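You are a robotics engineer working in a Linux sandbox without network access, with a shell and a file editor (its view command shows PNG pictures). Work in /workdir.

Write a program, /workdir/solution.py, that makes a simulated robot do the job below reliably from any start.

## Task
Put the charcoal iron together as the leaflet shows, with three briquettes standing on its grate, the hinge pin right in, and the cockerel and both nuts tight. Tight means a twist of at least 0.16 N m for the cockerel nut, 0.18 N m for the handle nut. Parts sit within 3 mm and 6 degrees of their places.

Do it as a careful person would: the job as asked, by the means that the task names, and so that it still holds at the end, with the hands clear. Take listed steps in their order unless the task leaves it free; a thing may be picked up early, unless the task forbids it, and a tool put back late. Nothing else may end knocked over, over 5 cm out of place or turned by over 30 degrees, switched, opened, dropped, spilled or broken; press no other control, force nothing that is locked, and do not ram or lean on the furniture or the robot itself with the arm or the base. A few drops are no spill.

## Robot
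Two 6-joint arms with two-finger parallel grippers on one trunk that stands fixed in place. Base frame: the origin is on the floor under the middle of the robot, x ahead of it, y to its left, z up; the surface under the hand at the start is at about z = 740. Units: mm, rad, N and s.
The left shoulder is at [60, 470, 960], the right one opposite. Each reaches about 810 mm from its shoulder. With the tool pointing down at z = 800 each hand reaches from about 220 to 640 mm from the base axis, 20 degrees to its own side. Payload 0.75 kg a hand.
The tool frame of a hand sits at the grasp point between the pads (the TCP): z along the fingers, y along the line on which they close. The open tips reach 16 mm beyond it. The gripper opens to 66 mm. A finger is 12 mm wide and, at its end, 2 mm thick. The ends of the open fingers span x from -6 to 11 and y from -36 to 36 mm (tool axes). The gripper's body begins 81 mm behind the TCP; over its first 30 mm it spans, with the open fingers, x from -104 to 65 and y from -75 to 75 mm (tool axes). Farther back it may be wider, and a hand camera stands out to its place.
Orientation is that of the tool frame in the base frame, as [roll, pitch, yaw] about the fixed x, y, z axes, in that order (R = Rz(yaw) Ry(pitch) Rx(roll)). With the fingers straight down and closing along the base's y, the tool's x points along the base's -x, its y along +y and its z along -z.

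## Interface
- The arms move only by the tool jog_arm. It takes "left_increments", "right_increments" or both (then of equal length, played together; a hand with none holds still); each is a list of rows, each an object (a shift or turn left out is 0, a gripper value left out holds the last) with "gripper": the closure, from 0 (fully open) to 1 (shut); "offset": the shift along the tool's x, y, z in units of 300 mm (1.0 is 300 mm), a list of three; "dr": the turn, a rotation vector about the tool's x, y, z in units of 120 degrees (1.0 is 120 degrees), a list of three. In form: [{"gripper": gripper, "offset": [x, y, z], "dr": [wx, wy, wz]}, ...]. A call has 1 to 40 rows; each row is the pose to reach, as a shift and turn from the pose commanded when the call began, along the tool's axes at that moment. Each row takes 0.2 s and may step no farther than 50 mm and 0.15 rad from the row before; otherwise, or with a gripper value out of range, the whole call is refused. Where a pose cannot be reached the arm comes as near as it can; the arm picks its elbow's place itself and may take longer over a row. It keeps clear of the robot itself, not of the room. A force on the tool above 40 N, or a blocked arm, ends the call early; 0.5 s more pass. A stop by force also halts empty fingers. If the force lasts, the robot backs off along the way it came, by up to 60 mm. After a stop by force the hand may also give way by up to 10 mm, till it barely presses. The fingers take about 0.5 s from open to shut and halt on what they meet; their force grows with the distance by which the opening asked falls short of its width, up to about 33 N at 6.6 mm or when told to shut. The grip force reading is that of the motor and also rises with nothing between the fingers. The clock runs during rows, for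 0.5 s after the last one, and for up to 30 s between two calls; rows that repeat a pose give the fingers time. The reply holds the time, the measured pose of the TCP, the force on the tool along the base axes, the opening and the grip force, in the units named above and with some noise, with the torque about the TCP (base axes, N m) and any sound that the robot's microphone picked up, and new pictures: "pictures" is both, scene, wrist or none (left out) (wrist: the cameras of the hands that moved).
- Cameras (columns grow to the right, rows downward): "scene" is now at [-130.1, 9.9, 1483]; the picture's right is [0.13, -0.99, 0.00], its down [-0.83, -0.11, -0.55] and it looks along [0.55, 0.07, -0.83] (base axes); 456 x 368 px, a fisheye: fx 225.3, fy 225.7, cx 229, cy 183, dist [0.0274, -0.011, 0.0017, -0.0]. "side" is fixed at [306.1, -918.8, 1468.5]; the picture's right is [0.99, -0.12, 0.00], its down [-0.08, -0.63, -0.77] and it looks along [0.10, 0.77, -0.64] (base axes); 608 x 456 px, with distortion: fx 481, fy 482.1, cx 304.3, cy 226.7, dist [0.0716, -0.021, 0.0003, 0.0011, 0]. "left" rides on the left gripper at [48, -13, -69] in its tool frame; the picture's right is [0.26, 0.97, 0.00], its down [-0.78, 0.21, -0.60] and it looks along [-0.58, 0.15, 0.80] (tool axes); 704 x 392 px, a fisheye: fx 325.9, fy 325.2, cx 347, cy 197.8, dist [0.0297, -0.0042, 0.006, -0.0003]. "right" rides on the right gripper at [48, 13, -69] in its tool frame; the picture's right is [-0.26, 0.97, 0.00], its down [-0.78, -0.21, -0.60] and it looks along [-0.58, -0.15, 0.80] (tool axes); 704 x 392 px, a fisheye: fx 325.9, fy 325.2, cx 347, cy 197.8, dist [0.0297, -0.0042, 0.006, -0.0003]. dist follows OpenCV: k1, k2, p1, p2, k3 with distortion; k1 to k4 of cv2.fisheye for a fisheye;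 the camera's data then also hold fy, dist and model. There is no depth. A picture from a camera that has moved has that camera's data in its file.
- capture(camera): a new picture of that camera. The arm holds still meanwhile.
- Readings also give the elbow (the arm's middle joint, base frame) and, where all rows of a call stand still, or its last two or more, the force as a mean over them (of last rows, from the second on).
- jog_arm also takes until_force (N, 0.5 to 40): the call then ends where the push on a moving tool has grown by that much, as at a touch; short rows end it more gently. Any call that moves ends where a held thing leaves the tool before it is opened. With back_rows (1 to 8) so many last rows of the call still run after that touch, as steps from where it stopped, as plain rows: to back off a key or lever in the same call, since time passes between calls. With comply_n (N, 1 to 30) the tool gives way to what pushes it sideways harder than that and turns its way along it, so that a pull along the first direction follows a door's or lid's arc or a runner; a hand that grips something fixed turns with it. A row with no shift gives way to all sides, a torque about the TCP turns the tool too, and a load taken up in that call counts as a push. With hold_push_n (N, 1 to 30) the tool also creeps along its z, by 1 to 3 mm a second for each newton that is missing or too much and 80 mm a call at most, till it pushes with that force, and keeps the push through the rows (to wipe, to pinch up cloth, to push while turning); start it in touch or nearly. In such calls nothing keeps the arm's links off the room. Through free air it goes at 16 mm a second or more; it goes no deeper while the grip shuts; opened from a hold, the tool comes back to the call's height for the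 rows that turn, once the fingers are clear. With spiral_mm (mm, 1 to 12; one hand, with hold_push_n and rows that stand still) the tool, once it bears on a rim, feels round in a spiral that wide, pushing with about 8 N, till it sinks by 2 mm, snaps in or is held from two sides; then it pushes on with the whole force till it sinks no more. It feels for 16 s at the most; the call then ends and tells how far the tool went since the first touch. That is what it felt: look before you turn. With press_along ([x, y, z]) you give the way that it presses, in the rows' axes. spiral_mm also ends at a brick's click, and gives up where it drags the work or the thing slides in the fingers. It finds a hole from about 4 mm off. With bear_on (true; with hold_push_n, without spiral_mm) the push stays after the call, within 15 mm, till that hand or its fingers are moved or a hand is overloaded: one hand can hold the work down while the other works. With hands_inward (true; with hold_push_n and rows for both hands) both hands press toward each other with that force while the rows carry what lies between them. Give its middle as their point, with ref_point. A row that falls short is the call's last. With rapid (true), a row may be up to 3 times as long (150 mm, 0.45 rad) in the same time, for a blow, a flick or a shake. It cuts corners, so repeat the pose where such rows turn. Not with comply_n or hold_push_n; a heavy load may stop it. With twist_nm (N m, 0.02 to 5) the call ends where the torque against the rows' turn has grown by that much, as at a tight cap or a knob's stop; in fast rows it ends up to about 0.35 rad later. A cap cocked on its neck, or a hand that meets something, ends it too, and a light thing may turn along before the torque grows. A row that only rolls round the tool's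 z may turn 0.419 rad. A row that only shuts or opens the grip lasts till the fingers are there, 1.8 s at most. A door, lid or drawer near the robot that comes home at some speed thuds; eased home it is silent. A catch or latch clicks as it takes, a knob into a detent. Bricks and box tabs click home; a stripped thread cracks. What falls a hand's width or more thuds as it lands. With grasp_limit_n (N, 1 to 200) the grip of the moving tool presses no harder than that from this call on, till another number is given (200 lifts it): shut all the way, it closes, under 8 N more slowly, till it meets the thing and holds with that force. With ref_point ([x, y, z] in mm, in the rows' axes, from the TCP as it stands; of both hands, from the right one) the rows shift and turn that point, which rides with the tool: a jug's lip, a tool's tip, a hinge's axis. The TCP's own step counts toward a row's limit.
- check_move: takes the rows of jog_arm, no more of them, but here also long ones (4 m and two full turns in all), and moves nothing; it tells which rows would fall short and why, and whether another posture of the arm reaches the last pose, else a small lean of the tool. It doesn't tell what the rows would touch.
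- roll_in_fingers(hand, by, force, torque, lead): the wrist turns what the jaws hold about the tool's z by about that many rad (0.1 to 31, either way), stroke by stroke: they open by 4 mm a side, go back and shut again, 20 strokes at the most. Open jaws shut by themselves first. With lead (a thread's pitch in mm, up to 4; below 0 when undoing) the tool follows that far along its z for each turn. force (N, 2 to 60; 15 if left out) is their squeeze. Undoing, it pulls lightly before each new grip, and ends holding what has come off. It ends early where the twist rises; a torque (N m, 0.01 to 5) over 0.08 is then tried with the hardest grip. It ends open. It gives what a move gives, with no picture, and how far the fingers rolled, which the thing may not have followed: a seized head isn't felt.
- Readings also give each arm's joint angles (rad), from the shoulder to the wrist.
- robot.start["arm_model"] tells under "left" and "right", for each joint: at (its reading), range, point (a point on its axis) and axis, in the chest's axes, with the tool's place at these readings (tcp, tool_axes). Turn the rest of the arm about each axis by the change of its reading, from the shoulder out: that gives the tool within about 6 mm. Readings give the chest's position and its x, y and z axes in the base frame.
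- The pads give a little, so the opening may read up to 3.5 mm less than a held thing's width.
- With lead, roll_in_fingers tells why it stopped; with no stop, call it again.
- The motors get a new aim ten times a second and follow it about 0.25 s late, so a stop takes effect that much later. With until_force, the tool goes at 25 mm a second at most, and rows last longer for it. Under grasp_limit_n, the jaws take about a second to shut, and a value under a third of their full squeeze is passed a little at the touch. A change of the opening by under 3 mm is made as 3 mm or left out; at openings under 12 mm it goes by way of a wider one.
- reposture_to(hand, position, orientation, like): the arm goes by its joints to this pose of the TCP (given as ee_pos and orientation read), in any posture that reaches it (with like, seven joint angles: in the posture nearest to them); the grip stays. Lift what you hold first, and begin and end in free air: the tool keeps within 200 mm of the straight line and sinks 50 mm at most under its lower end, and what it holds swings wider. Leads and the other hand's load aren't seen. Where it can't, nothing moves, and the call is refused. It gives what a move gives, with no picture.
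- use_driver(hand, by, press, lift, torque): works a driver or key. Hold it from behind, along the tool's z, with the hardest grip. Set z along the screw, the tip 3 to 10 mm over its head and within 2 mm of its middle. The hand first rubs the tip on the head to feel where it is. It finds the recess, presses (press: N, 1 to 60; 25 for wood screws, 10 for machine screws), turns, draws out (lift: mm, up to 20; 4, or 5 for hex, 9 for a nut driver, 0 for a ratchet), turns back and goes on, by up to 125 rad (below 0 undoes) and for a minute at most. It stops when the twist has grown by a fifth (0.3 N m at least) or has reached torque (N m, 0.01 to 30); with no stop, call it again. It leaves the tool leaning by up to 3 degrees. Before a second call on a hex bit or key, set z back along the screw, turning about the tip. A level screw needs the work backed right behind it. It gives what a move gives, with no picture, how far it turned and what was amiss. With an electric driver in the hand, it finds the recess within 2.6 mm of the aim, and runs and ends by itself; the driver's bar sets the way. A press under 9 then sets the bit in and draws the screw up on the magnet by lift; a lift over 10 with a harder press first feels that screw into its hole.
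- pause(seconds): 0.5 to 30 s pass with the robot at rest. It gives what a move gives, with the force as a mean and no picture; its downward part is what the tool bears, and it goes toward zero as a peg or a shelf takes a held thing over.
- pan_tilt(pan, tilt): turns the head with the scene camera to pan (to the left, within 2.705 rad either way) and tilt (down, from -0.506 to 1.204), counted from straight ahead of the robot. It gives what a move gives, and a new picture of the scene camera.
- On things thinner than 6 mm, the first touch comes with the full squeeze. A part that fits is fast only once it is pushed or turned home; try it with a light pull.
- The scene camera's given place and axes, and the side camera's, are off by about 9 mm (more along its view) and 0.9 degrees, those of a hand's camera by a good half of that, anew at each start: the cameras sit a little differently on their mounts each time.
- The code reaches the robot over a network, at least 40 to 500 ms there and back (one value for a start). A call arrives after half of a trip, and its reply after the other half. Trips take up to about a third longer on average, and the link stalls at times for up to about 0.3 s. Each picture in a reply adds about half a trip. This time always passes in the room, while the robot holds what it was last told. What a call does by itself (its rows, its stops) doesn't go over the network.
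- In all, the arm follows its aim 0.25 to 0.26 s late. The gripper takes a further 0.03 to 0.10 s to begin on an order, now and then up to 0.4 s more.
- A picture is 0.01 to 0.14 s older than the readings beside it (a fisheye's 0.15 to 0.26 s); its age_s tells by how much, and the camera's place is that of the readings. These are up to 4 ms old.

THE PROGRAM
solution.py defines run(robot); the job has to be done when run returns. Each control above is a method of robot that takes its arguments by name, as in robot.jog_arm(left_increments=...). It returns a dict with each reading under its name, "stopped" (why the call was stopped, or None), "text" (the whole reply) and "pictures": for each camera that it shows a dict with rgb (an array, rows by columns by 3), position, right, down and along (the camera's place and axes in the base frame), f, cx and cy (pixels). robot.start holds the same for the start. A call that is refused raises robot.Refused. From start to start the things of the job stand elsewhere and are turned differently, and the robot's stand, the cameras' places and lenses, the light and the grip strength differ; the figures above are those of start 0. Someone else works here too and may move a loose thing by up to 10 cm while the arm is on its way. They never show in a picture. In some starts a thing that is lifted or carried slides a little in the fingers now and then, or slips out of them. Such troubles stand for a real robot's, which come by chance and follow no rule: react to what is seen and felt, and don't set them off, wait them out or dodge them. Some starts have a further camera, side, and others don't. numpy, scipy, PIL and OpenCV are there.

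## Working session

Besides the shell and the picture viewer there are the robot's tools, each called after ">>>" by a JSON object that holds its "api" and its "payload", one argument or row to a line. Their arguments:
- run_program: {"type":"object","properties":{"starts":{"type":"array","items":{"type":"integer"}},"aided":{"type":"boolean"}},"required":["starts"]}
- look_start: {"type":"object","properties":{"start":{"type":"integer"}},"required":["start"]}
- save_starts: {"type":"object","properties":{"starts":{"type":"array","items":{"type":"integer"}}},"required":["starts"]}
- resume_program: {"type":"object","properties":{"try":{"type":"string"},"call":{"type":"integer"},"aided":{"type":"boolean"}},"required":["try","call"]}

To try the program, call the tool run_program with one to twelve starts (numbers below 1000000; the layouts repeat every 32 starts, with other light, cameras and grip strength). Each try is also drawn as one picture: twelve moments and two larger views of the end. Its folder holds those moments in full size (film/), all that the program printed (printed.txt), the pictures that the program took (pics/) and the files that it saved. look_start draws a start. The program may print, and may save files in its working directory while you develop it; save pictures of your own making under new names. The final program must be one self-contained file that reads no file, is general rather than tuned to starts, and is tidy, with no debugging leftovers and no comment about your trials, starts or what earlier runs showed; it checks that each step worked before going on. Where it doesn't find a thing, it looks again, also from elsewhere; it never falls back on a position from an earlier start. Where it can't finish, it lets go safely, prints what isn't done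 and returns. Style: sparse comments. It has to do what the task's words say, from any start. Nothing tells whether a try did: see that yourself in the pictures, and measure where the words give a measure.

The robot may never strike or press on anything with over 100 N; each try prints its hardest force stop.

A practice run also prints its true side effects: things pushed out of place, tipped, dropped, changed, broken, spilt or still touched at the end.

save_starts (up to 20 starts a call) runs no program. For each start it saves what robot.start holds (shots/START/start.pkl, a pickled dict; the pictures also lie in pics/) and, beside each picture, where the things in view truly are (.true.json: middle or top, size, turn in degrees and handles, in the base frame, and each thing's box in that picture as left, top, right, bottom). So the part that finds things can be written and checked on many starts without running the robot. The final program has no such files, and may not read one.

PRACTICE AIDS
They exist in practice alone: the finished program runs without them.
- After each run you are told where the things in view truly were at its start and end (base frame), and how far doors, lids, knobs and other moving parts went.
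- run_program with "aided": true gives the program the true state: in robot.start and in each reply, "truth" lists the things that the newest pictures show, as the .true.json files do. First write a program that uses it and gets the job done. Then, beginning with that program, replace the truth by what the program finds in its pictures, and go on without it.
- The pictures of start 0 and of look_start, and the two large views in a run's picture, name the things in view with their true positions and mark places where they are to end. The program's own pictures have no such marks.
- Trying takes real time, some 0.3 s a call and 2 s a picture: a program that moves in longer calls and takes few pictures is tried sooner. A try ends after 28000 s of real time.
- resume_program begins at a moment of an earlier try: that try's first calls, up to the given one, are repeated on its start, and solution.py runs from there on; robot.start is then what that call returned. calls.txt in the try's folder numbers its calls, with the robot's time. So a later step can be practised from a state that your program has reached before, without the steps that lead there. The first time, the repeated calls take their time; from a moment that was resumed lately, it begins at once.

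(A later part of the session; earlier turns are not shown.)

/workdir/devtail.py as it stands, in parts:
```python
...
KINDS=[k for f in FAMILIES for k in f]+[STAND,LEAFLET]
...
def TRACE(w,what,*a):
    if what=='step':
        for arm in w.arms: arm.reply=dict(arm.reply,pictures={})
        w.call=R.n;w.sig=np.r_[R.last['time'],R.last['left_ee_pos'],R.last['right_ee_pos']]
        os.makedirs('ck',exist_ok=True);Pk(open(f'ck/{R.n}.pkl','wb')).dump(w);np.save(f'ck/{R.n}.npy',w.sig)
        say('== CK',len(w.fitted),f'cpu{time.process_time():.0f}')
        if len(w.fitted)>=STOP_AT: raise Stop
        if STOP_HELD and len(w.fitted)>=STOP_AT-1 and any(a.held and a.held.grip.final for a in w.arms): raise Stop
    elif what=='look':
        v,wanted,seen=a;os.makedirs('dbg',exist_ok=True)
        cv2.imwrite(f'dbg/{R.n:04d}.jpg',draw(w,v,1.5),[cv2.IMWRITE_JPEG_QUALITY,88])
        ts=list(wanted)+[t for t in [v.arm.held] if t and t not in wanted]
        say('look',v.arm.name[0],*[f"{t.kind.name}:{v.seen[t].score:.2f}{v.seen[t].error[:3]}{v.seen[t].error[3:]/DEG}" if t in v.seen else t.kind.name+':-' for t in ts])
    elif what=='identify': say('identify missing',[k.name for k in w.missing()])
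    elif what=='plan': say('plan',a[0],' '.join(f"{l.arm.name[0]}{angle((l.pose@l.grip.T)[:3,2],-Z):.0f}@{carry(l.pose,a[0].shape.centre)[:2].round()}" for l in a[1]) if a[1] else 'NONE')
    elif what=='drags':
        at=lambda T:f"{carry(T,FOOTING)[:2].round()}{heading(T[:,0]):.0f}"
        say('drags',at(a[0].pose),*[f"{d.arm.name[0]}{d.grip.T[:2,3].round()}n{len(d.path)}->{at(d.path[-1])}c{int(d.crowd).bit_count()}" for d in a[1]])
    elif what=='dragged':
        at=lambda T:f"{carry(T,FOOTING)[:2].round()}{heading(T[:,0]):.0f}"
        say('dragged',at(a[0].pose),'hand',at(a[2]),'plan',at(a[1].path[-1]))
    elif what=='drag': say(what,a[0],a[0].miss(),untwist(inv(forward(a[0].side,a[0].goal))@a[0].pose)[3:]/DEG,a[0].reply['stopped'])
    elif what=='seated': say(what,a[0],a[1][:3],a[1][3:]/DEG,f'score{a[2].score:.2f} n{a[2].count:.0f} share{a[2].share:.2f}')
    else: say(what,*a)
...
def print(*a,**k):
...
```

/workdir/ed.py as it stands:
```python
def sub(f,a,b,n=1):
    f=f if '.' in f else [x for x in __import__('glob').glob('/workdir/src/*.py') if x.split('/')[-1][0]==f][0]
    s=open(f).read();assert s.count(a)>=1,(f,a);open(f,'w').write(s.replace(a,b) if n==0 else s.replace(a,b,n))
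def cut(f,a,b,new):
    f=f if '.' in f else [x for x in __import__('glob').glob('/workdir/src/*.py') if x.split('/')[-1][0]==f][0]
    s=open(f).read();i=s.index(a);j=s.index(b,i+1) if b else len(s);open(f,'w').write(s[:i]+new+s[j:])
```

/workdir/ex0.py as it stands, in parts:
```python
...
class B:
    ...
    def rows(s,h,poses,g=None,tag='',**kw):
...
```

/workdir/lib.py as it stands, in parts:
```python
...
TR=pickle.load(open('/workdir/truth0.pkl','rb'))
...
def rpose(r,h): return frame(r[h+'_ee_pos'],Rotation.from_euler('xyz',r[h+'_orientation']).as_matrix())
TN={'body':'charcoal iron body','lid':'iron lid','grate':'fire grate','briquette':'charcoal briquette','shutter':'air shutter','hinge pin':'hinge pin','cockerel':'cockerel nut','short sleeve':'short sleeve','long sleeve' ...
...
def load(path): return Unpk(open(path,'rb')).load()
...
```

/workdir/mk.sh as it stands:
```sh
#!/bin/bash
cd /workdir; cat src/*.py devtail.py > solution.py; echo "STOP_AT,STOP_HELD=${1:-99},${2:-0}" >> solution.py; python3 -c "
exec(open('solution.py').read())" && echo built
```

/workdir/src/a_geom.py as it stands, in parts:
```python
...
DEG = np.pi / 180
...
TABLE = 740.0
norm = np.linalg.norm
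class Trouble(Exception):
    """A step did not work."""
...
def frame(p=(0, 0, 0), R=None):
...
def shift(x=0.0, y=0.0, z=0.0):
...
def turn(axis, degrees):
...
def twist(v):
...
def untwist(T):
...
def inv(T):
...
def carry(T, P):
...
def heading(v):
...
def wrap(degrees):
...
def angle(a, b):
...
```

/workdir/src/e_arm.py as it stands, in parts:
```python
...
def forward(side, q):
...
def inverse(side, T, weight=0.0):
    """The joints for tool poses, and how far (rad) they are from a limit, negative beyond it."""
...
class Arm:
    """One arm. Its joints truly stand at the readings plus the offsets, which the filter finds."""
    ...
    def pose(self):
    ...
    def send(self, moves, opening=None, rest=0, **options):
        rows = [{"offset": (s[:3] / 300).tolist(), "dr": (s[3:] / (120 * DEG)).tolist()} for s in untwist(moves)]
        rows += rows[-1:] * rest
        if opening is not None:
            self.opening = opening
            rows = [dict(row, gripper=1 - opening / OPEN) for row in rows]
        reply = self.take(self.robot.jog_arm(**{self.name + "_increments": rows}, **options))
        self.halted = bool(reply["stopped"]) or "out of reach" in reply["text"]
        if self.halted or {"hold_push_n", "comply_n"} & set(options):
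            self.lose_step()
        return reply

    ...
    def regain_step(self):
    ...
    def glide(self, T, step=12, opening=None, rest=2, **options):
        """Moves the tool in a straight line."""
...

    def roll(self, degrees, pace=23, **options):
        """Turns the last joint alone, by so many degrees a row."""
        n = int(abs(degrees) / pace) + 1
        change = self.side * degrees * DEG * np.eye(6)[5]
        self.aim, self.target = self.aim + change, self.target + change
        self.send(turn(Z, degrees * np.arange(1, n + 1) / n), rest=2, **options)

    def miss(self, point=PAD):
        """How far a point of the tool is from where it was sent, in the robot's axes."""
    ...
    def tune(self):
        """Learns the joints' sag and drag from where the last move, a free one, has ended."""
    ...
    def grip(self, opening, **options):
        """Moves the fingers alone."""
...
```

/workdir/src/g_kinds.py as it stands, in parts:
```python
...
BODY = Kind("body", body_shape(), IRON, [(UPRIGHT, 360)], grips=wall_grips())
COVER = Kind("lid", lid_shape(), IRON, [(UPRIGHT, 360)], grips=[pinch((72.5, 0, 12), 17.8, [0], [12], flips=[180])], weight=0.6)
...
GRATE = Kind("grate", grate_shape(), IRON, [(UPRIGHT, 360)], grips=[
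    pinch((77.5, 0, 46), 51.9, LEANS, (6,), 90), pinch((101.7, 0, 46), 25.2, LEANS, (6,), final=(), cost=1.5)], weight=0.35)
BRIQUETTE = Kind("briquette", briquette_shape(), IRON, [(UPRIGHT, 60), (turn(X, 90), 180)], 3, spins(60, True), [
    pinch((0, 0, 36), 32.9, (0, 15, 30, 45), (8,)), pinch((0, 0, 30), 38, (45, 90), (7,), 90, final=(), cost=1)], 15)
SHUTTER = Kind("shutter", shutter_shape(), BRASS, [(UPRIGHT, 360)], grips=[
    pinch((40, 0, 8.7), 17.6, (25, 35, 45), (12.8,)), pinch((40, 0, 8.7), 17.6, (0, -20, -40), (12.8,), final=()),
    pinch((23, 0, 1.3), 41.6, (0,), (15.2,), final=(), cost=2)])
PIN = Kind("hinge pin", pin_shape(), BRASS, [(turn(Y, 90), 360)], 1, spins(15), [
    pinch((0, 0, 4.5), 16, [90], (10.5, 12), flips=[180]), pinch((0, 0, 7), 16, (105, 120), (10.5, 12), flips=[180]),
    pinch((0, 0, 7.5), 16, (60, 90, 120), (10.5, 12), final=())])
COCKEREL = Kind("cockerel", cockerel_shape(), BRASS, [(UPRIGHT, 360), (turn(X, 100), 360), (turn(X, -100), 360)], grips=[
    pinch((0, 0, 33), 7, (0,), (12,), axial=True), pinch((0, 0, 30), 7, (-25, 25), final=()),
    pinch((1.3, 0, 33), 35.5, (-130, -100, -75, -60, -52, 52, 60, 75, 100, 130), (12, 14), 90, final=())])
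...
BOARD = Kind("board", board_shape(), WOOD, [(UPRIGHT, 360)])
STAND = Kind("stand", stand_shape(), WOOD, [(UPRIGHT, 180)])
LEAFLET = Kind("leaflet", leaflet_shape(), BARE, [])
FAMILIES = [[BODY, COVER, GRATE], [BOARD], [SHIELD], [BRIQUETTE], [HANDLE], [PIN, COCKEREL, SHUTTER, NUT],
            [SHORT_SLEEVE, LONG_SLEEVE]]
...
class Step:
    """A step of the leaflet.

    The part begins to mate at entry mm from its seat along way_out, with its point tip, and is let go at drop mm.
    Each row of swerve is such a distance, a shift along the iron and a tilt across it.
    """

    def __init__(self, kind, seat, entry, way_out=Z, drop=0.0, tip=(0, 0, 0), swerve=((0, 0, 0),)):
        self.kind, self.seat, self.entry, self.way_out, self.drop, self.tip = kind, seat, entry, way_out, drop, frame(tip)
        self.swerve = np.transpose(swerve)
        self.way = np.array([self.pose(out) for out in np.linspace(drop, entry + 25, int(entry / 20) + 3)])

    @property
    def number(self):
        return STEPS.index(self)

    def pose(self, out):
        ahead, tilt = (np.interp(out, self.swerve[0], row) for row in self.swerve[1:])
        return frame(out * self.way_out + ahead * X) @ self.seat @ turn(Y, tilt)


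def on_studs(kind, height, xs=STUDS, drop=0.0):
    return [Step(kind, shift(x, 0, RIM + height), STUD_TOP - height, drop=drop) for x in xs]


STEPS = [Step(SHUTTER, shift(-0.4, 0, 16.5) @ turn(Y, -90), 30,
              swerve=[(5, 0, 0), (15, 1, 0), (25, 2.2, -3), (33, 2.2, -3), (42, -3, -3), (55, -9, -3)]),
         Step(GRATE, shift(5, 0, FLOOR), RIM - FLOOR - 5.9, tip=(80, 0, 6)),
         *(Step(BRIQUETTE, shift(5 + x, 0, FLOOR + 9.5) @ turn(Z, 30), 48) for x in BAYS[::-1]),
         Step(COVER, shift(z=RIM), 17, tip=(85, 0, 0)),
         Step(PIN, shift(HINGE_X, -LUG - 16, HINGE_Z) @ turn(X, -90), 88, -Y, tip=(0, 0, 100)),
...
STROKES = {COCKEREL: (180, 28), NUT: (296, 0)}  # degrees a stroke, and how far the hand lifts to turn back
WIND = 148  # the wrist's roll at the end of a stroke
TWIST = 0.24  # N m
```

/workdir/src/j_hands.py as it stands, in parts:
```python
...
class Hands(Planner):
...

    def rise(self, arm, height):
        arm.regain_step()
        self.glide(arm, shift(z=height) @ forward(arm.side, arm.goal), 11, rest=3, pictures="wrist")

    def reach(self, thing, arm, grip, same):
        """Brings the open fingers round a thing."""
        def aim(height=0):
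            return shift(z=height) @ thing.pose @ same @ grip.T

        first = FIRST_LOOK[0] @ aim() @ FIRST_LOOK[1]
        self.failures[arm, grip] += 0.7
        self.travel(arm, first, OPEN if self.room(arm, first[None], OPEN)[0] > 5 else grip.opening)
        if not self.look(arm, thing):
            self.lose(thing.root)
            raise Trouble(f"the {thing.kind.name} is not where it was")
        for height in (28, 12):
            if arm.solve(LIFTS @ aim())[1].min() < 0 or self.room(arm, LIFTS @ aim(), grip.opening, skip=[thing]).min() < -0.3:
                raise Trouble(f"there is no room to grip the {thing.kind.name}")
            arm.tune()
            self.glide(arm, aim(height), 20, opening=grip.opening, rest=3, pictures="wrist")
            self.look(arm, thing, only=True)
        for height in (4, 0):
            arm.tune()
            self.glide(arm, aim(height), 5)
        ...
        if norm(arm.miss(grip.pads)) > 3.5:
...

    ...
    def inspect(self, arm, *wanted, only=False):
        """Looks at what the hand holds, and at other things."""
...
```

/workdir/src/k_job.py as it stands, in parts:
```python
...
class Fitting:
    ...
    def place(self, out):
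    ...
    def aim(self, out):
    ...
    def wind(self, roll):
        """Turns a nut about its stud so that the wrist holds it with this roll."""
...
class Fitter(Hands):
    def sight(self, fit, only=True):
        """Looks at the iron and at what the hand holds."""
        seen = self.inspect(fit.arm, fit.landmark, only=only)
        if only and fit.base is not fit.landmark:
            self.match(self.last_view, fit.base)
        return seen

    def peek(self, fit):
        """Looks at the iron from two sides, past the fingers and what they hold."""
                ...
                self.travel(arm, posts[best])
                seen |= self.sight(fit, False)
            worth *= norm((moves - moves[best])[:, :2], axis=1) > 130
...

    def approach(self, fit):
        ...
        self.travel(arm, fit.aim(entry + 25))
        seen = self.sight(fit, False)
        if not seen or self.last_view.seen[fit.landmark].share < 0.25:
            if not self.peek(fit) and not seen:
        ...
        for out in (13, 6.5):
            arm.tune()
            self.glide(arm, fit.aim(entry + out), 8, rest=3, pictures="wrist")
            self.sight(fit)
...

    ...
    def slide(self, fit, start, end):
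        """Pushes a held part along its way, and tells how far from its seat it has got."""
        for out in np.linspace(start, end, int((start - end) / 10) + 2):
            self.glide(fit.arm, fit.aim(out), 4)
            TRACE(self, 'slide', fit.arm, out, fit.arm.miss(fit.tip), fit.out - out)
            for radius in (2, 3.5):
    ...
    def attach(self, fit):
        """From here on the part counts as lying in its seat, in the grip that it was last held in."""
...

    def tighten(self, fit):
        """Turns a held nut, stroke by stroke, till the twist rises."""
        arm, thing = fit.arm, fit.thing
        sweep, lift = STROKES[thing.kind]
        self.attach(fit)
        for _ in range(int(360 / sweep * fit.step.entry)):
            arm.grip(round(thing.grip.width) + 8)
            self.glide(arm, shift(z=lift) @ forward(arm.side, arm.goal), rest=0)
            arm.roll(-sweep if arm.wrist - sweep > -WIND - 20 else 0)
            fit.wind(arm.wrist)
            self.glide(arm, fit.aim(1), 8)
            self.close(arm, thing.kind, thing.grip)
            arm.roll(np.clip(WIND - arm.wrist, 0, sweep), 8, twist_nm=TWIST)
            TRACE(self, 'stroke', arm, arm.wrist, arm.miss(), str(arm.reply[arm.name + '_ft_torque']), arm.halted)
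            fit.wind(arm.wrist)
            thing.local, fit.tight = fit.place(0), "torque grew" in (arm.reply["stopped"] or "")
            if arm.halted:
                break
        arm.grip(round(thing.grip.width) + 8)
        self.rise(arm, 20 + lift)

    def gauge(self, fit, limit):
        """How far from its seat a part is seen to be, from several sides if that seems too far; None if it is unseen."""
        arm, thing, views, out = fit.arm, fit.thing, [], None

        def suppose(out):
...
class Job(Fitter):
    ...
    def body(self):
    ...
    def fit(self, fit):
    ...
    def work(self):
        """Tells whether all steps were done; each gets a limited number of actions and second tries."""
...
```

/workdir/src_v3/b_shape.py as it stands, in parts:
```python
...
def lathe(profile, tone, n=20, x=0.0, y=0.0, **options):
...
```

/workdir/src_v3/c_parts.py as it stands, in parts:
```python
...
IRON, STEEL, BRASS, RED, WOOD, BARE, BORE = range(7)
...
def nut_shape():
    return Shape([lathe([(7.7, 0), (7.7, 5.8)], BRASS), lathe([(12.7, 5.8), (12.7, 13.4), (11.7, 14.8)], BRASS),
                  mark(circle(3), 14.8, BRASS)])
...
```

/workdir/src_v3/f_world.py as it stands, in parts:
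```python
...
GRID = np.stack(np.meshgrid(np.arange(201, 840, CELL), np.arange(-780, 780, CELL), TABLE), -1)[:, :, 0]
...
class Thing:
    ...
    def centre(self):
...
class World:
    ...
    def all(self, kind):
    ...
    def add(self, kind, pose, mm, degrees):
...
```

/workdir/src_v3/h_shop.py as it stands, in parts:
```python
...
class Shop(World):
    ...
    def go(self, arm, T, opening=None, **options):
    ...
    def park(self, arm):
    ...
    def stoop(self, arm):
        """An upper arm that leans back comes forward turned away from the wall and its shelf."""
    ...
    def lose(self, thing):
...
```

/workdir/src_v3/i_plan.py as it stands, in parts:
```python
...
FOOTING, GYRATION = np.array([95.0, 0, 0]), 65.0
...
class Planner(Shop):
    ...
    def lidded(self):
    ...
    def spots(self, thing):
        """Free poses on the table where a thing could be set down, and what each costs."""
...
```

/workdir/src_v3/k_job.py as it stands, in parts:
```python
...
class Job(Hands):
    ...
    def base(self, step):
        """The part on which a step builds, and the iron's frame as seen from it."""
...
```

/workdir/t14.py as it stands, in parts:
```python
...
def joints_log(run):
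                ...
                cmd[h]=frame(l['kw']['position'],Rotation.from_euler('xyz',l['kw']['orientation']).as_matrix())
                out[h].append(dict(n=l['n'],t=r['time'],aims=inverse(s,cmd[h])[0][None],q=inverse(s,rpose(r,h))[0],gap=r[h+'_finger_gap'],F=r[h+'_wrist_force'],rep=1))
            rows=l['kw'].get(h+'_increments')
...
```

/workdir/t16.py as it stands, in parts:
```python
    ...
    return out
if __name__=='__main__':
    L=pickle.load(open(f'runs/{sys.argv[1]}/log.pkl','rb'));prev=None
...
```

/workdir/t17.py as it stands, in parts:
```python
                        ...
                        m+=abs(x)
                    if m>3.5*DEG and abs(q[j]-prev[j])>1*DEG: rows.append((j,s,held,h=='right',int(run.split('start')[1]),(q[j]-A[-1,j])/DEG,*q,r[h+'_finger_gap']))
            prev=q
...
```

```bash
cd /workdir; ls worlds | tr '\n' ' '; cat t12.py lib.py; python3 -c "
import pickle
t=pickle.load(open('truth0.pkl','rb'));print(type(t),len(t));k=list(t)[0];print(k,t[k])" | cut -c1-1500; ls t*.py
```

```text
1.pkl 12.pkl 15.pkl 18.pkl 2.pkl 23.pkl 27.pkl 4.pkl 5.pkl 6.pkl 8.pkl 9.pkl exec(open('/workdir/lib.py').read())
ims=[]
for st in sys.argv[1].split(','):
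    w=load(f'worlds/{st}.pkl');w.failures=Counter();t0=time.time()
    for a in w.arms: a.held=None;a.low=LOW
    if not w.all(BODY): continue
    b2=w.bench_costs(STEPS[6:]);b1=np.minimum(b2,2+minimum_filter(b2,(7,19,1),mode='nearest'))+w.bench_costs(STEPS[:6])
    at=lambda T:f"{carry(T,FOOTING)[:2].round()}{heading(T[:,0]):.0f}"
    body=w.all(BODY)[0];ex=[];s=f'{st} {at(body.pose)}'
    for ph,b in enumerate((b1,b2)):
        mv=w.plan_drags(body.pose,b,set())
        s+=' | '+' '.join(f"{d.arm.name[0]}n{len(d.path)}c{int(d.crowd).bit_count()}" for d in mv)
        if mv: body.local=mv[-1].path[-1]
        c=np.int32(((np.r_[carry(body.pose,FOOTING)[:2],heading(body.pose[:,0])]-[r[0] for r in BENCH])/[15,15,12]).round())%[999,999,30]
        s+=f' ->{at(body.pose)} {b[tuple(c)]:.1f}/{b.min():.1f}';ex.append((carry(body.pose,BODY.shape.corners),(0,150,0) if ph else (255,0,255)))
        lid=w.all(COVER)[0];lid.parent,lid.local=body,shift(z=RIM)
        for t in w.all(GRATE)+w.all(BRIQUETTE)+w.all(SHUTTER): t.parent,t.local=body,shift(50,0,10)
    print(s,round(time.time()-t0),flush=True)
import pickle,json,glob,time,os,sys
from plot import plot,grid
for f in sorted(glob.glob('/workdir/src/*.py')): exec(compile(open(f).read(),f,'exec'))
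def TRACE(*a): pass
np.set_printoptions(linewidth=200,suppress=True,precision=2)
TR=pickle.load(open('/workdir/truth0.pkl','rb'))
def gam(im,g=.6): return (255*(im/255.)**g).astype(np.uint8)
def pack(ims,path='/workdir/v/a.png',W=1900):
    rows=[[]];w=0
    for i in ims:
        if w+i.shape[1]>W and rows[-1]: rows.append([]);w=0
        rows[-1].append(i);w+=i.shape[1]
    R=[np.hstack([cv2.copyMakeBorder(i,0,max(j.shape[0] for j in r)-i.shape[0],0,0,0) for i in r]) for r in rows]
    W=max(r.shape[1] for r in R)
    cv2.imwrite(path,np.vstack([cv2.copyMakeBorder(r,0,0,0,W-r.shape[1],0) for r in R]))
def rpose(r,h): return frame(r[h+'_ee_pos'],Rotation.from_euler('xyz',r[h+'_orientation']).as_matrix())
TN={'body':'charcoal iron body','lid':'iron lid','grate':'fire grate','briquette':'charcoal briquette','shutter':'air shutter','hinge pin':'hinge pin','cockerel':'cockerel nut','short sleeve':'short sleeve','long sleeve':'long sleeve','shield':'heat shield','handle':'wooden handle','nut':'handle nut'}
def draw(w,v,z=1.,things=None,g=.7):
    im=cv2.resize(gam(v.rgb,g)[...,::-1],None,fx=z,fy=z,interpolation=cv2.INTER_CUBIC);b=inv(w.camera(v))
    im=(im*(.6+.4/255*cv2.resize(v.free,im.shape[1::-1]))[...,None]).astype(np.uint8)
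    for t in things or w.things:
        T=b@t.pose;e=(v.whole if t.parent is v.arm else v).edges_of(t.shape,T,[(o.shape,b@o.pose) for o in w.things if o is not t],pitch=3);uv=v.project(carry(T,e.P))
        for (x,y),r in zip((uv+.5)*z-.5,e.rim): cv2.circle(im,(int(x*16),int(y*16)),10,((0,0,255) if r else (0,255,0)) if t in v.seen else (255,0,0),-1,16,4)
    return im[::-1,::-1].copy()
def report(w,st):
    out=[];A=[];B=[]
    near=lambda t:min((np.array(x['centre']) for x in TR[st%32] if x['name']==TN.get(t.kind.name)),key=lambda c:norm(c-t.centre))
    ts=[t for t in w.things if t.kind.name in TN]
    D=np.array([t.centre-near(t) for t in ts]);C=np.array([np.r_[t.centre[:2]-[450,0],300] for t in ts])/300;ok=norm(D,axis=1)<18
    M=np.linalg.lstsq(C[ok],D[ok],rcond=None)[0];R=D-C@M
    for k in [k for f in FAMILIES for k in f]:
        if len(w.all(k))<k.count: out.append(f'MISSING {k.name}')
        for t in w.all(k):
            if t in ts:
                d=R[ts.index(t)]
                out.append(f"{k.name[:3]}{100*getattr(t,'rating',0):.0f}"+(f' {np.round(d,0)}' if norm(d)>2.5 and not(k is NUT and norm(d)>30) else ''))
    return ' '.join(out)+f' off {M[2].round()}'
def load_log(run):
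    L=pickle.load(open(f'/workdir/runs/{run}/log.pkl','rb'))
    fs={k:sorted(glob.glob(f'/workdir/runs/{run}/pics/*_{k}.png')) for k in('left','right','scene','side')}
    for l in L:
        for k,p in l['reply']['pictures'].items(): p['file']=fs[k].pop(0) if fs[k] else None
    return L
def with_rgb(l):
    r=dict(l['reply']);r['pictures']={k:dict(p,rgb=cv2.imread(p['file'])[...,::-1].copy()) for k,p in r['pictures'].items()};return r
def survey_log(run,n=14):
    L=load_log(run);w=Planner(SimpleNamespace(start=L[0]['reply']));V=[]
    for l in L[1:]:
        for k in l['reply']['pictures']:
            if k in('left','right') and len(V)<n:
                a=w.arms[k=='right'];a.take(with_rgb(l));V.append(w.open_view(a))
    return w,V

class Pk(pickle.Pickler):
    def persistent_id(s,o):
        if isinstance(o,Kind): return 'K',o.name
        if isinstance(o,Shape):
            return next(('S',k.name) for k in KINDS if k.shape is o)
        if isinstance(o,View) or type(o).__name__=='Recorder': return 'N',''
        if isinstance(o,Grip) and id(o) in GRIPID: return 'G',GRIPID[id(o)]
class Unpk(pickle.Unpickler):
    def find_class(s,m,n): return globals()[n] if n in('Job','Planner','Arm','Thing','Grip') else super().find_class(m,n)
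    def persistent_load(s,p):
        K={k.name:k for k in KINDS}
        return K[p[1]] if p[0]=='K' else K[p[1]].shape if p[0]=='S' else K[p[1][0]].grips[p[1][1]] if p[0]=='G' else None
KINDS=[k for f in FAMILIES for k in f]+[STAND,LEAFLET]
GRIPID={id(g):(k.name,i) for k in KINDS for i,g in enumerate(k.grips)}
def dump(w,path):
    for a in w.arms: a.reply=dict(a.reply,pictures={})
    Pk(open(path,'wb')).dump(w)
def load(path): return Unpk(open(path,'rb')).load()
def topview(w,extra=(),z=.6):
    im=cv2.cvtColor(np.uint8(150+100*(w.inland>0)),cv2.COLOR_GRAY2BGR);im=cv2.resize(im,None,fx=3*z,fy=3*z)
    px=lambda P:np.int32(cell_of(P)*3*z)
    for t in w.things: cv2.fillConvexPoly(im,cv2.convexHull(px(carry(t.pose,t.shape.corners))),[(60,60,60),(200,120,0),(0,170,220),(0,0,200),(130,180,230),(255,255,255)][t.kind.tone]) if t.kind in FIXED else 0
    for t in w.things: cv2.fillConvexPoly(im,cv2.convexHull(px(carry(t.pose,t.shape.corners))),[(60,60,60),(200,120,0),(0,170,220),(0,0,200),(130,180,230),(255,255,255)][t.kind.tone]) if t.kind not in FIXED else 0
    for P,c in extra: cv2.polylines(im,[cv2.convexHull(px(P))],True,c,1)
    return im.transpose(1,0,2)[::-1,::-1][:,int(120*z):-int(120*z)].copy()
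class Unpk2(Unpk):
    def persistent_load(s,p): return globals()[p[1]] if p[0]=='C' else KINDS[[k.name for k in KINDS].index(p[1][0])].grips[0] if p[0]=='G' else super().persistent_load(p)
def loadck(run,n): return Unpk2(open(f'/workdir/runs/{run}/ck/{n}.pkl','rb')).load()
def rectify(v,T,xs,ys,z,k=8):
    x,y=np.meshgrid(np.arange(xs[0],xs[1],1/k),np.arange(ys[1],ys[0],-1/k));uv=v.project(carry(T,np.dstack([x,y,0*x+z]).reshape(-1,3))).reshape(*x.shape,2)
    im=cv2.remap(gam(v.rgb)[...,::-1].copy(),np.float32(uv),None,cv2.INTER_CUBIC)
    for a in range(int(np.ceil(xs[0]/10))*10,xs[1],10): cv2.line(im,((a-xs[0])*k,0),((a-xs[0])*k,12),(0,0,255));cv2.putText(im,str(a),((a-xs[0])*k+2,24),0,.45,(0,0,255))
    for a in range(int(np.ceil(ys[0]/10))*10,ys[1],10): cv2.line(im,(0,(ys[1]-a)*k),(12,(ys[1]-a)*k),(0,0,255));cv2.putText(im,str(a),(14,(ys[1]-a)*k),0,.45,(0,0,255))
    return im
<class 'dict'> 36
0 [{'name': 'charcoal iron body', 'centre': [509.0, -21.0, 787.0], 'size': [242.0, 108.0, 95.0], 'yaw': -89.0, 'tilt': 0, 'foot_top_z': [740.0, 835.0], 'box': [319, 155, 369, 250]}, {'name': 'air shutter', 'centre': [730.0, -362.0, 746.0], 'size': [12.0, 42.0, 46.0], 'yaw': -52.0, 'tilt': 90, 'foot_top_z': [740.0, 752.0], 'box': [474, 304, 508, 330]}, {'name': 'fire grate', 'centre': [405.0, 208.0, 768.0], 'size': [160.0, 97.0, 56.0], 'yaw': -88.0, 'tilt': 0, 'foot_top_z': [740.0, 796.0], 'box': [274, 145, 310, 183]}, {'name': 'charcoal briquette', 'centre': [564.0, 272.0, 762.0], 'size': [33.0, 38.0, 44.0], 'yaw': -112.0, 'tilt': 0, 'foot_top_z': [740.0, 784.0], 'box': [338, 136, 352, 155]}, {'name': 'charcoal briquette', 'centre': [718.0, 280.0, 762.0], 'size': [33.0, 38.0, 44.0], 'yaw': 152.0, 'tilt': 0, 'foot_top_z': [740.0, 784.0], 'box': [389, 131, 403, 150]}, {'name':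 'charcoal briquette', 'centre': [505.0, 194.0, 762.0], 'size': [33.0, 38.0, 44.0], 'yaw': -104.0, 'tilt': 0, 'foot_top_z': [740.0, 784.0], 'box': [322, 151, 336, 168]}, {'name': 'iron lid', 'centre': [281.0, 122.0, 792.0], 'size': [241.0, 108.0, 103.0], 'yaw': 88.0, 'tilt': 0, 'foot_top_z': [740.0, 843.0], 'box': [226, 147, 269, 219]}, {'name': 'hinge pin', 'centre': [447.0, -384.0, 756.0], 'size': [16.0, 16.0, 104.0], 'yaw': -88.0, 'tilt': 90, 'foot_top_z': [748.0, 764.0], 'box': [319, 331, 376, 345]}, {'name': 'heat shield', 'centre': [555.0, -268.0, 759.0], 'size': [148.0, 54.0, 2.0], 'yaw': -74.0, 'ti
t1.py
t10.py
t11.py
t12.py
t13.py
t14.py
t15.py
t16.py
t17.py
t18.py
t19.py
t2.py
t3.py
t4.py
t5.py
t6.py
t7.py
t8.py
t9.py
```

```bash
cd /workdir; export OMP_NUM_THREADS=1; python3 sheet.py 027_start18 763,770,772,689,795,804,859,860,652 150,40,950,588 0.75
```

```text
(no output)
```

View /workdir/v/a.png

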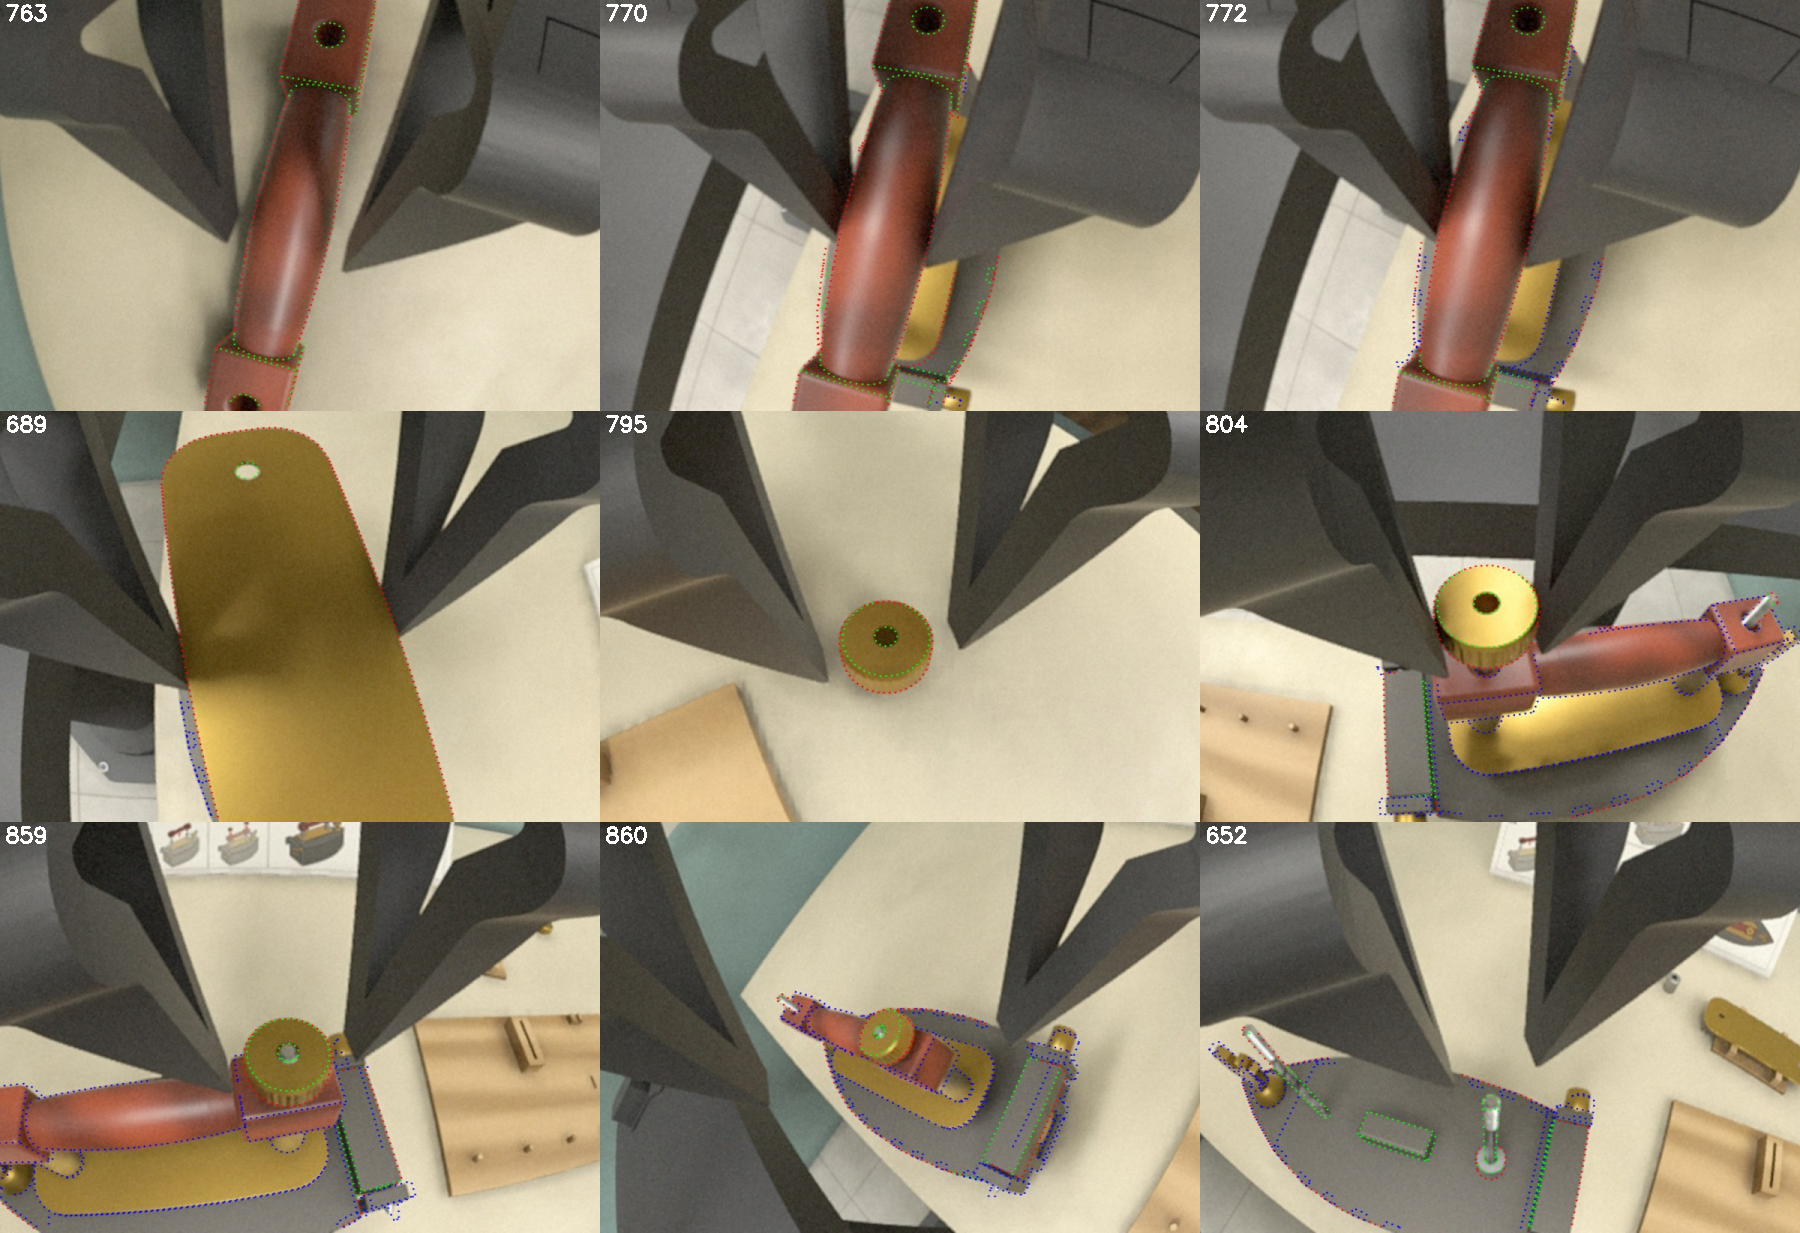

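```bash
cd /workdir; export OMP_NUM_THREADS=1; python3 - <<'E'
from ed import *
sub('c',"lathe([(12.7, 5.8), (12.7, 13.4), (11.7, 14.8)], BRASS)","lathe([(12.95, 5.8), (12.95, 13.4), (11.95, 14.8)], BRASS)")
sub('g',"25.4","25.9",0)
sub('g',"swerve=((0, 0, 0),)):","swerve=((0, 0, 0),), stride=10):")
sub('g',"self.swerve = np.transpose(swerve)","self.swerve, self.stride = np.transpose(swerve), stride")
sub('g',"STUD_TOP - height, drop=drop)","STUD_TOP - height, drop=drop, stride=18 if len(xs) == 1 else 30)")
sub('g',"@ turn(Z, 30), 48)","@ turn(Z, 30), 48, stride=20)")
sub('g',"    Each row of swerve is such a distance, a shift along the iron and a tilt across it.\n","    Each row of swerve is such a distance, a shift along the iron and a tilt across it. After each stride the hand checks\n    that the part has followed.\n")
cut('k',"        for out in np.linspace(start, end, int(","            TRACE(self, 'slide'","""        for out in np.linspace(start, end, int(np.ceil((start - end) / fit.step.stride)) + 1):
            self.glide(fit.arm, fit.aim(out), 4 if out == start else 0.3 * fit.step.stride + 1)
""")
cut('k',"    def sight(self","    def peek(",'''    def sight(self, fit, only=True):
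        """Looks at the iron and at what the hand holds, and tells how well the iron shows, from 0 to 1."""
        seen = self.inspect(fit.arm, fit.landmark, only=only)
        if only and fit.base is not fit.landmark:
            self.match(self.last_view, fit.base)
        return seen and self.last_view.seen[fit.landmark].score * self.last_view.seen[fit.landmark].share

''')
sub('k',"seen |= self.sight(fit, False)","seen |= self.sight(fit, False) > 0")
cut('k',"        seen = self.sight(fit, False)\n        if not seen","        arm.tune()\n        self.glide(arm, fit.aim(entry + 2)",'''        shown = self.sight(fit, False)
        hidden = shown < (0.25 if fit.landmark.kind is COVER or fit.step.kind is COVER else 0.11)
        if hidden:
            if not self.peek(fit) and not shown:
                self.lose(fit.base.root)
                raise Trouble("the iron is not where it was")
            self.go(arm, fit.aim(entry + 25), rest=3)
        for out in (13, 6.5):
            arm.tune()
            self.glide(arm, fit.aim(entry + out), 8, rest=3, pictures="wrist" if out < 10 or not hidden else "none")
            if not hidden:
                self.sight(fit)
            elif out < 10:
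                self.inspect(arm, only=True)
''')
cut('k',"    def tighten(self","    def gauge(",'''    def tighten(self, fit):
        """Turns a held nut stroke by stroke, briskly till it touches and then slowly till it is tight."""
        arm, thing = fit.arm, fit.thing
        (sweep, lift), opening, touching = STROKES[thing.kind], round(thing.grip.width) + 8, False
        self.attach(fit)
        for _ in range(int(360 / sweep * fit.step.entry)):
            arm.grip(opening)
            if lift or not arm.in_step:
                self.rise(arm, lift, rest=0, pictures="none")
            if arm.wrist - sweep > -WIND - 20:
                arm.roll(-sweep, rest=0)
            fit.wind(arm.wrist)
            self.glide(arm, fit.aim(1.5), 10, rest=1)
            self.close(arm, thing.kind, thing.grip)
            arm.roll(np.clip(WIND - arm.wrist, 0, sweep), 8 if touching else 21, twist_nm=TWIST if touching else 0.12)
            TRACE(self, 'stroke', arm, arm.wrist, arm.miss(), str(arm.reply[arm.name + '_ft_torque']), arm.halted, touching)
            fit.wind(arm.wrist)
            thing.local, resisted = fit.place(0), "torque grew" in (arm.reply["stopped"] or "")
            fit.tight, touching = touching and resisted, touching or resisted
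            if fit.tight or (arm.halted and not resisted):
                break
        arm.grip(opening)
        self.rise(arm, 20 + lift)

''')
sub('e',"def roll(self, degrees, pace=23, **options):","def roll(self, degrees, pace=23, rest=2, **options):")
sub('e',"np.arange(1, n + 1) / n), rest=2, **options)","np.arange(1, n + 1) / n), rest=rest, **options)")
cut('j',"    def rise(self","    def reach(",'''    def rise(self, arm, height, rest=3, pictures="wrist"):
        arm.regain_step()
        self.glide(arm, shift(z=height) @ forward(arm.side, arm.goal), 11, rest=rest, pictures=pictures)

''')
sub('devtail.py',"{v.seen[t].score:.2f}{v.seen[t].error[:3]}","{v.seen[t].score:.2f}/{v.seen[t].share:.2f}{v.seen[t].error[:3]}")
E
cat > dry.py <<'E'
# dry run of the planning with perfect sensing: python3 dry.py layouts [seed]
exec(open('/workdir/lib.py').read())
rng=np.random.default_rng(int(sys.argv[2]) if len(sys.argv)>2 else 0)
class Fake:
    class Refused(Exception): pass
    def __init__(s,start): s.start=start;s.T={h:rpose(start,h) for h in('left','right')};s.gap={'left':66,'right':66};s.t=0;s.n=0;s.pics=0
    def reply(s):
        r=dict(stopped=None,text='',pictures={},time=s.t);s.n+=1
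        for h,T in s.T.items(): r.update({h+'_ee_pos':T[:3,3],h+'_orientation':Rotation.from_matrix(T[:3,:3]).as_euler('xyz'),h+'_finger_gap':s.gap[h],h+'_wrist_force':[0,0,0],h+'_ft_torque':[0,0,0]})
        return r
    def jog_arm(s,pictures='none',**k):
        h='left' if 'left_increments' in k else 'right';rows=k[h+'_increments'];assert len(rows)<=40
        M=twist(np.array([np.r_[np.array(r.get('offset',[0,0,0]))*300,np.array(r.get('dr',[0,0,0]))*120*DEG] for r in rows]))
        d=untwist(inv(np.concatenate([[np.eye(4)],M[:-1]]))@M)
        roll=abs(d[:,:5]).max()<1e-6
        if norm(d[:,:3],axis=1).max()>50 or norm(d[:,3:],axis=1).max()>(.419 if roll else .15): raise s.Refused('row too long')
        T=s.T[h]@M;sl=inverse(1 if h=='right' else -1,T)[1]
        if sl.min()<-.03 and s.n>3: print('   LIMIT',h,sl.min().round(2),STEPS[len(w.fitted)].kind.name)
        s.T[h]=T[-1];s.t+=.2*len(rows)+.8;s.pics+=pictures!='none'
        if 'gripper' in rows[-1]: s.gap[h]=66*(1-rows[-1]['gripper'])
        return s.reply()
    def reposture_to(s,hand,position,orientation,like):
        s.T[hand]=frame(position,Rotation.from_euler('xyz',orientation).as_matrix());return s.reply()
Arm.lags=lambda s,q:(0*np.asarray(q),0*np.asarray(q))
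Arm.tune=lambda s:None
class Dry(Job):
    def first_survey(s): s.park(s.arms[1]);s.stoop(s.arms[0])
    def look(s,arm,*a,**k): return True
    def sight(s,fit,only=True): return 1
    def close(s,arm,kind,grip): arm.grip(0);arm.gap=arm.robot.gap[arm.name]=grip.width
    def bear(s,arm,aim,*a): s.glide(arm,aim,4);return 0
    def start_thread(s,fit): s.glide(fit.arm,fit.aim(4));fit.arm.roll(2*WIND);fit.wind(fit.arm.wrist)
    def tighten(s,fit): s.attach(fit);fit.tight=True;fit.arm.grip(30);s.rise(fit.arm,40)
    def gauge(s,*a): return 0
    def match(s,*a,**k): pass
    def drag(s,body,move):
        super().drag(body,move);body.local=body.local@frame(FOOTING)@shift(*rng.normal(0,4,2))@turn(Z,rng.normal(0,3))@frame(-FOOTING)
        if s.lidded() is None: pass
def TRACE(w,what,*a):
    if what=='plan': LOG.append(f"{a[0].kind.name[:5]}:"+(' '.join(f"{l.arm.name[0]}{angle((l.pose@l.grip.T)[:3,2],-Z):.0f}" for l in a[1]) if a[1] else 'NONE'))
    if what=='dragged': LOG.append('D%d,%d,%d'%(*carry(a[0].pose,FOOTING)[:2],heading(a[0].pose[:,0])));CNT['drag']+=1
    if what=='bear': pass
_sd=Hands.set_down
def sd(s,thing,link): CNT['put '+thing.kind.name]+=1;_sd(s,thing,link)
Hands.set_down=sd
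def build(st):
    start=pickle.load(open(f'/workdir/shots/{st}/start.pkl','rb'));w=Dry(Fake(start));w.gone=[]
    K={v:k for k in KINDS for n,v in TN.items() if k.name==n};K.update({'parts board':BOARD,'shield rest':STAND})
    tr={}
    for f in glob.glob(f'/workdir/shots/{st}/pics/*.true.json'):
        j=json.load(open(f));j=j if isinstance(j,list) else j.get('things',j)
    for x in TR[st]:
        k=K.get(x['name'])
        if k is None: continue
        c=np.array(x['centre']);yaw=x['yaw'];lying=x['tilt']>45
        if k is PIN: R=turn(Z,yaw+PINYAW)@turn(Y,90)
        elif k is SHUTTER: R=turn(Z,yaw+180)@turn(Y,-90)@turn(Y,0) if not lying else turn(Z,yaw+SHYAW)
        elif k is COCKEREL and lying: R=turn(Z,yaw)@turn(X,100*rng.choice([-1,1]))
        elif lying: R=turn(Z,yaw)@turn(X,90)
        else: R=turn(Z,yaw+30*(k is BRIQUETTE))
        P=carry(R,k.shape.corners);mid=(P.min(0)+P.max(0))/2 if k is COCKEREL and lying else carry(R,k.shape.centre)
        T=frame(np.r_[c[:2]-mid[:2],x['foot_top_z'][0]-P[:,2].min()])@R
        w.add(k,T,0,0)
    for k in [k for f in FAMILIES for k in f]:
        while len(w.all(k))<k.count:
            free=[t for t in w.all(BOARD)];w.gone.append(k.name)
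            t=w.add(k,shift(z=-1e4),0,0);t.local=shift(500,-400,TABLE);sp=w.spots(t)[0];t.local=sp[rng.choice(np.flatnonzero((sp[:,1,3]<-200)&(sp[:,0,3]>330)))]
    front=min(FRONT.get(st,260),min(carry(t.pose,t.shape.corners)[:,0].min() for t in w.things)-8)
    x,y,_=GRID.transpose(2,0,1);w.inland=np.uint8(np.clip(np.min([x-front,y+610,610-y],0),0,255));w.bounds=np.array([(0,-630,TABLE),(900,630,2000)])
    far=max(carry(t.pose,t.shape.corners)[:,0].max() for t in w.things if abs(t.centre[1])<230)
    w.add(LEAFLET,shift(max(far+25,690),0,TABLE),0,0)
    return w
FRONT={};PINYAW=SHYAW=0
if __name__=='__main__':
  for st in map(int,sys.argv[1].split(',')):
    LOG=[];CNT=Counter();t0=time.time();w=build(st)
    ok=w.work();r=w.arms[0].robot
    print(st,'OK' if ok else f'FAIL at {len(w.fitted)}',f'sim{r.t:.0f} calls{r.n} cpu{time.time()-t0:.0f}',dict(CNT),w.gone or '',flush=True)
    if not ok or len(sys.argv)>3: print('   ',' | '.join(LOG))
E
python3 - <<'E'
exec(open('/workdir/lib.py').read())
for st in (1,2,4,5,6,8,9,12,15,18,23,27):
    w=load(f'worlds/{st}.pkl');s=f'{st} '
    for k in (BODY,COVER,GRATE,BOARD,PIN,SHUTTER,COCKEREL,BRIQUETTE):
        for t in w.all(k)[:1]:
            x=min((x for x in TR[st] if x['name']==TN.get(k.name,'parts board')),key=lambda x:norm(t.centre-x['centre']))
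            ax=2 if k is PIN else 0
            s+=f"{k.name[:4]} {wrap(heading(t.pose[:,ax])-x['yaw']):.0f}/t{x['tilt']}"+(f"z{t.pose[2,0]:.1f},{heading(t.pose[:,2])-x['yaw']:.0f} " if k is SHUTTER else ' ')
    print(s,'front',GRID[260,(w.inland[260]>0).argmax(),0],GRID[(w.inland[:,80]>0).argmax(),0,1],GRID[-1-(w.inland[::-1,80]>0).argmax(),0,1],[t.pose[:2,3].round() for t in w.all(LEAFLET)])
print({x['name'] for st in range(32) for x in TR[st]})
E
```

```text
Traceback (most recent call last):
  File "<stdin>", line 6, in <module>
ValueError: min() iterable argument is empty
```

```bash
cd /workdir; export OMP_NUM_THREADS=1; python3 - <<'E'
exec(open('/workdir/lib.py').read())
print(Counter(x['name'] for st in range(32) for x in TR[st]))
for st in (1,2,4,5,6,8,9,12,15,18,23,27):
    w=load(f'worlds/{st}.pkl');s=f'{st} '
    for k in (BODY,COVER,GRATE,BOARD,PIN,SHUTTER,COCKEREL,BRIQUETTE):
        for t in w.all(k)[:1]:
            x=min((x for x in TR[st] if x['name']==TN.get(k.name,'parts board')),key=lambda x:norm(t.centre-x['centre']),default=None)
            if not x: continue
            ax=2 if k is PIN else 0
            s+=f"{k.name[:4]} {wrap(heading(t.pose[:,ax])-x['yaw']):.0f}/t{x['tilt']}"+(f"z{t.pose[2,0]:.1f},{heading(t.pose[:,2])-x['yaw']:.0f} " if k is SHUTTER else ' ')
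    print(s,'front',GRID[260,(w.inland[260]>0).argmax(),0],GRID[(w.inland[:,80]>0).argmax(),0,1],GRID[-1-(w.inland[::-1,80]>0).argmax(),0,1],[t.pose[:2,3].round() for t in w.all(LEAFLET)])
E
```

```text
Counter({'charcoal briquette': 96, 'short sleeve': 64, 'long sleeve': 64, 'charcoal iron body': 32, 'air shutter': 32, 'fire grate': 32, 'iron lid': 32, 'hinge pin': 32, 'heat shield': 32, 'wooden handle': 32, 'cockerel nut': 32, 'handle nut': 32})
1 body 0/t0 lid 0/t0 grat -0/t0 hing 89/t90 shut 180/t90z-0.0,245 cock 176/t100 briq -30/t0  front 243.0 -648.0 639.0 [array([690.,  40.])]
2 body -0/t0 lid 0/t0 grat -0/t0 hing 91/t90 shut -179/t90z-0.0,188 cock 177/t100 briq -30/t0  front 237.0 -642.0 645.0 [array([695., -10.])]
4 body 1/t0 lid -0/t0 grat -0/t0 hing 91/t90 shut -180/t90z0.0,49 cock 177/t100 briq 90/t0  front 237.0 -642.0 645.0 [array([695., -70.])]
5 body 0/t0 lid -0/t0 grat -0/t0 hing 90/t90 shut 180/t90z-0.0,131 cock 177/t90 briq 150/t0  front 231.0 -588.0 690.0 [array([690., -20.])]
6 body -0/t0 lid -0/t0 grat -0/t0 hing 91/t90 shut 179/t90z0.0,-77 cock 177/t100 briq -30/t0  front 288.0 -597.0 687.0 [array([750.,  90.])]
8 body 1/t0 lid 1/t0 grat 1/t0 hing 91/t90 shut -179/t90z-0.0,154 cock 178/t110 briq -31/t0  front 237.0 -540.0 747.0 [array([660.,  60.])]
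9 body 0/t0 lid -0/t0 grat 1/t0 hing 90/t90 shut 180/t90z0.0,-76 cock 176/t100 briq -30/t0  front 243.0 -642.0 645.0 [array([680., -40.])]
12 body 0/t0 lid -0/t0 grat 0/t0 hing 90/t90 shut 180/t90z0.0,66 cock 177/t90 briq -90/t0  front 288.0 -645.0 639.0 [array([715., -30.])]
15 body 1/t0 lid 1/t0 grat 1/t0 hing 91/t90 shut 137/t90z0.0,262 cock 178/t100 briq -89/t0  front 240.0 -543.0 744.0 [array([660.,  60.])]
18 body -0/t0 lid -0/t0 grat -0/t0 hing 89/t90 shut 21/t90z-0.0,-39 cock 177/t110 briq -28/t0  front 240.0 -747.0 543.0 [array([ 715., -180.])]
23 body -1/t0 lid -1/t0 grat -1/t0 hing 89/t90 shut -10/t79z0.2,187 cock 176/t100 briq -150/t0  front 237.0 -702.0 588.0 [array([685., -60.])]
27 body 1/t0 lid 1/t0 grat 1/t0 hing 91/t90 shut -180/t90z0.0,-28 cock 178/t94 briq 151/t0  front 288.0 -537.0 750.0 [array([780.,  90.])]
```

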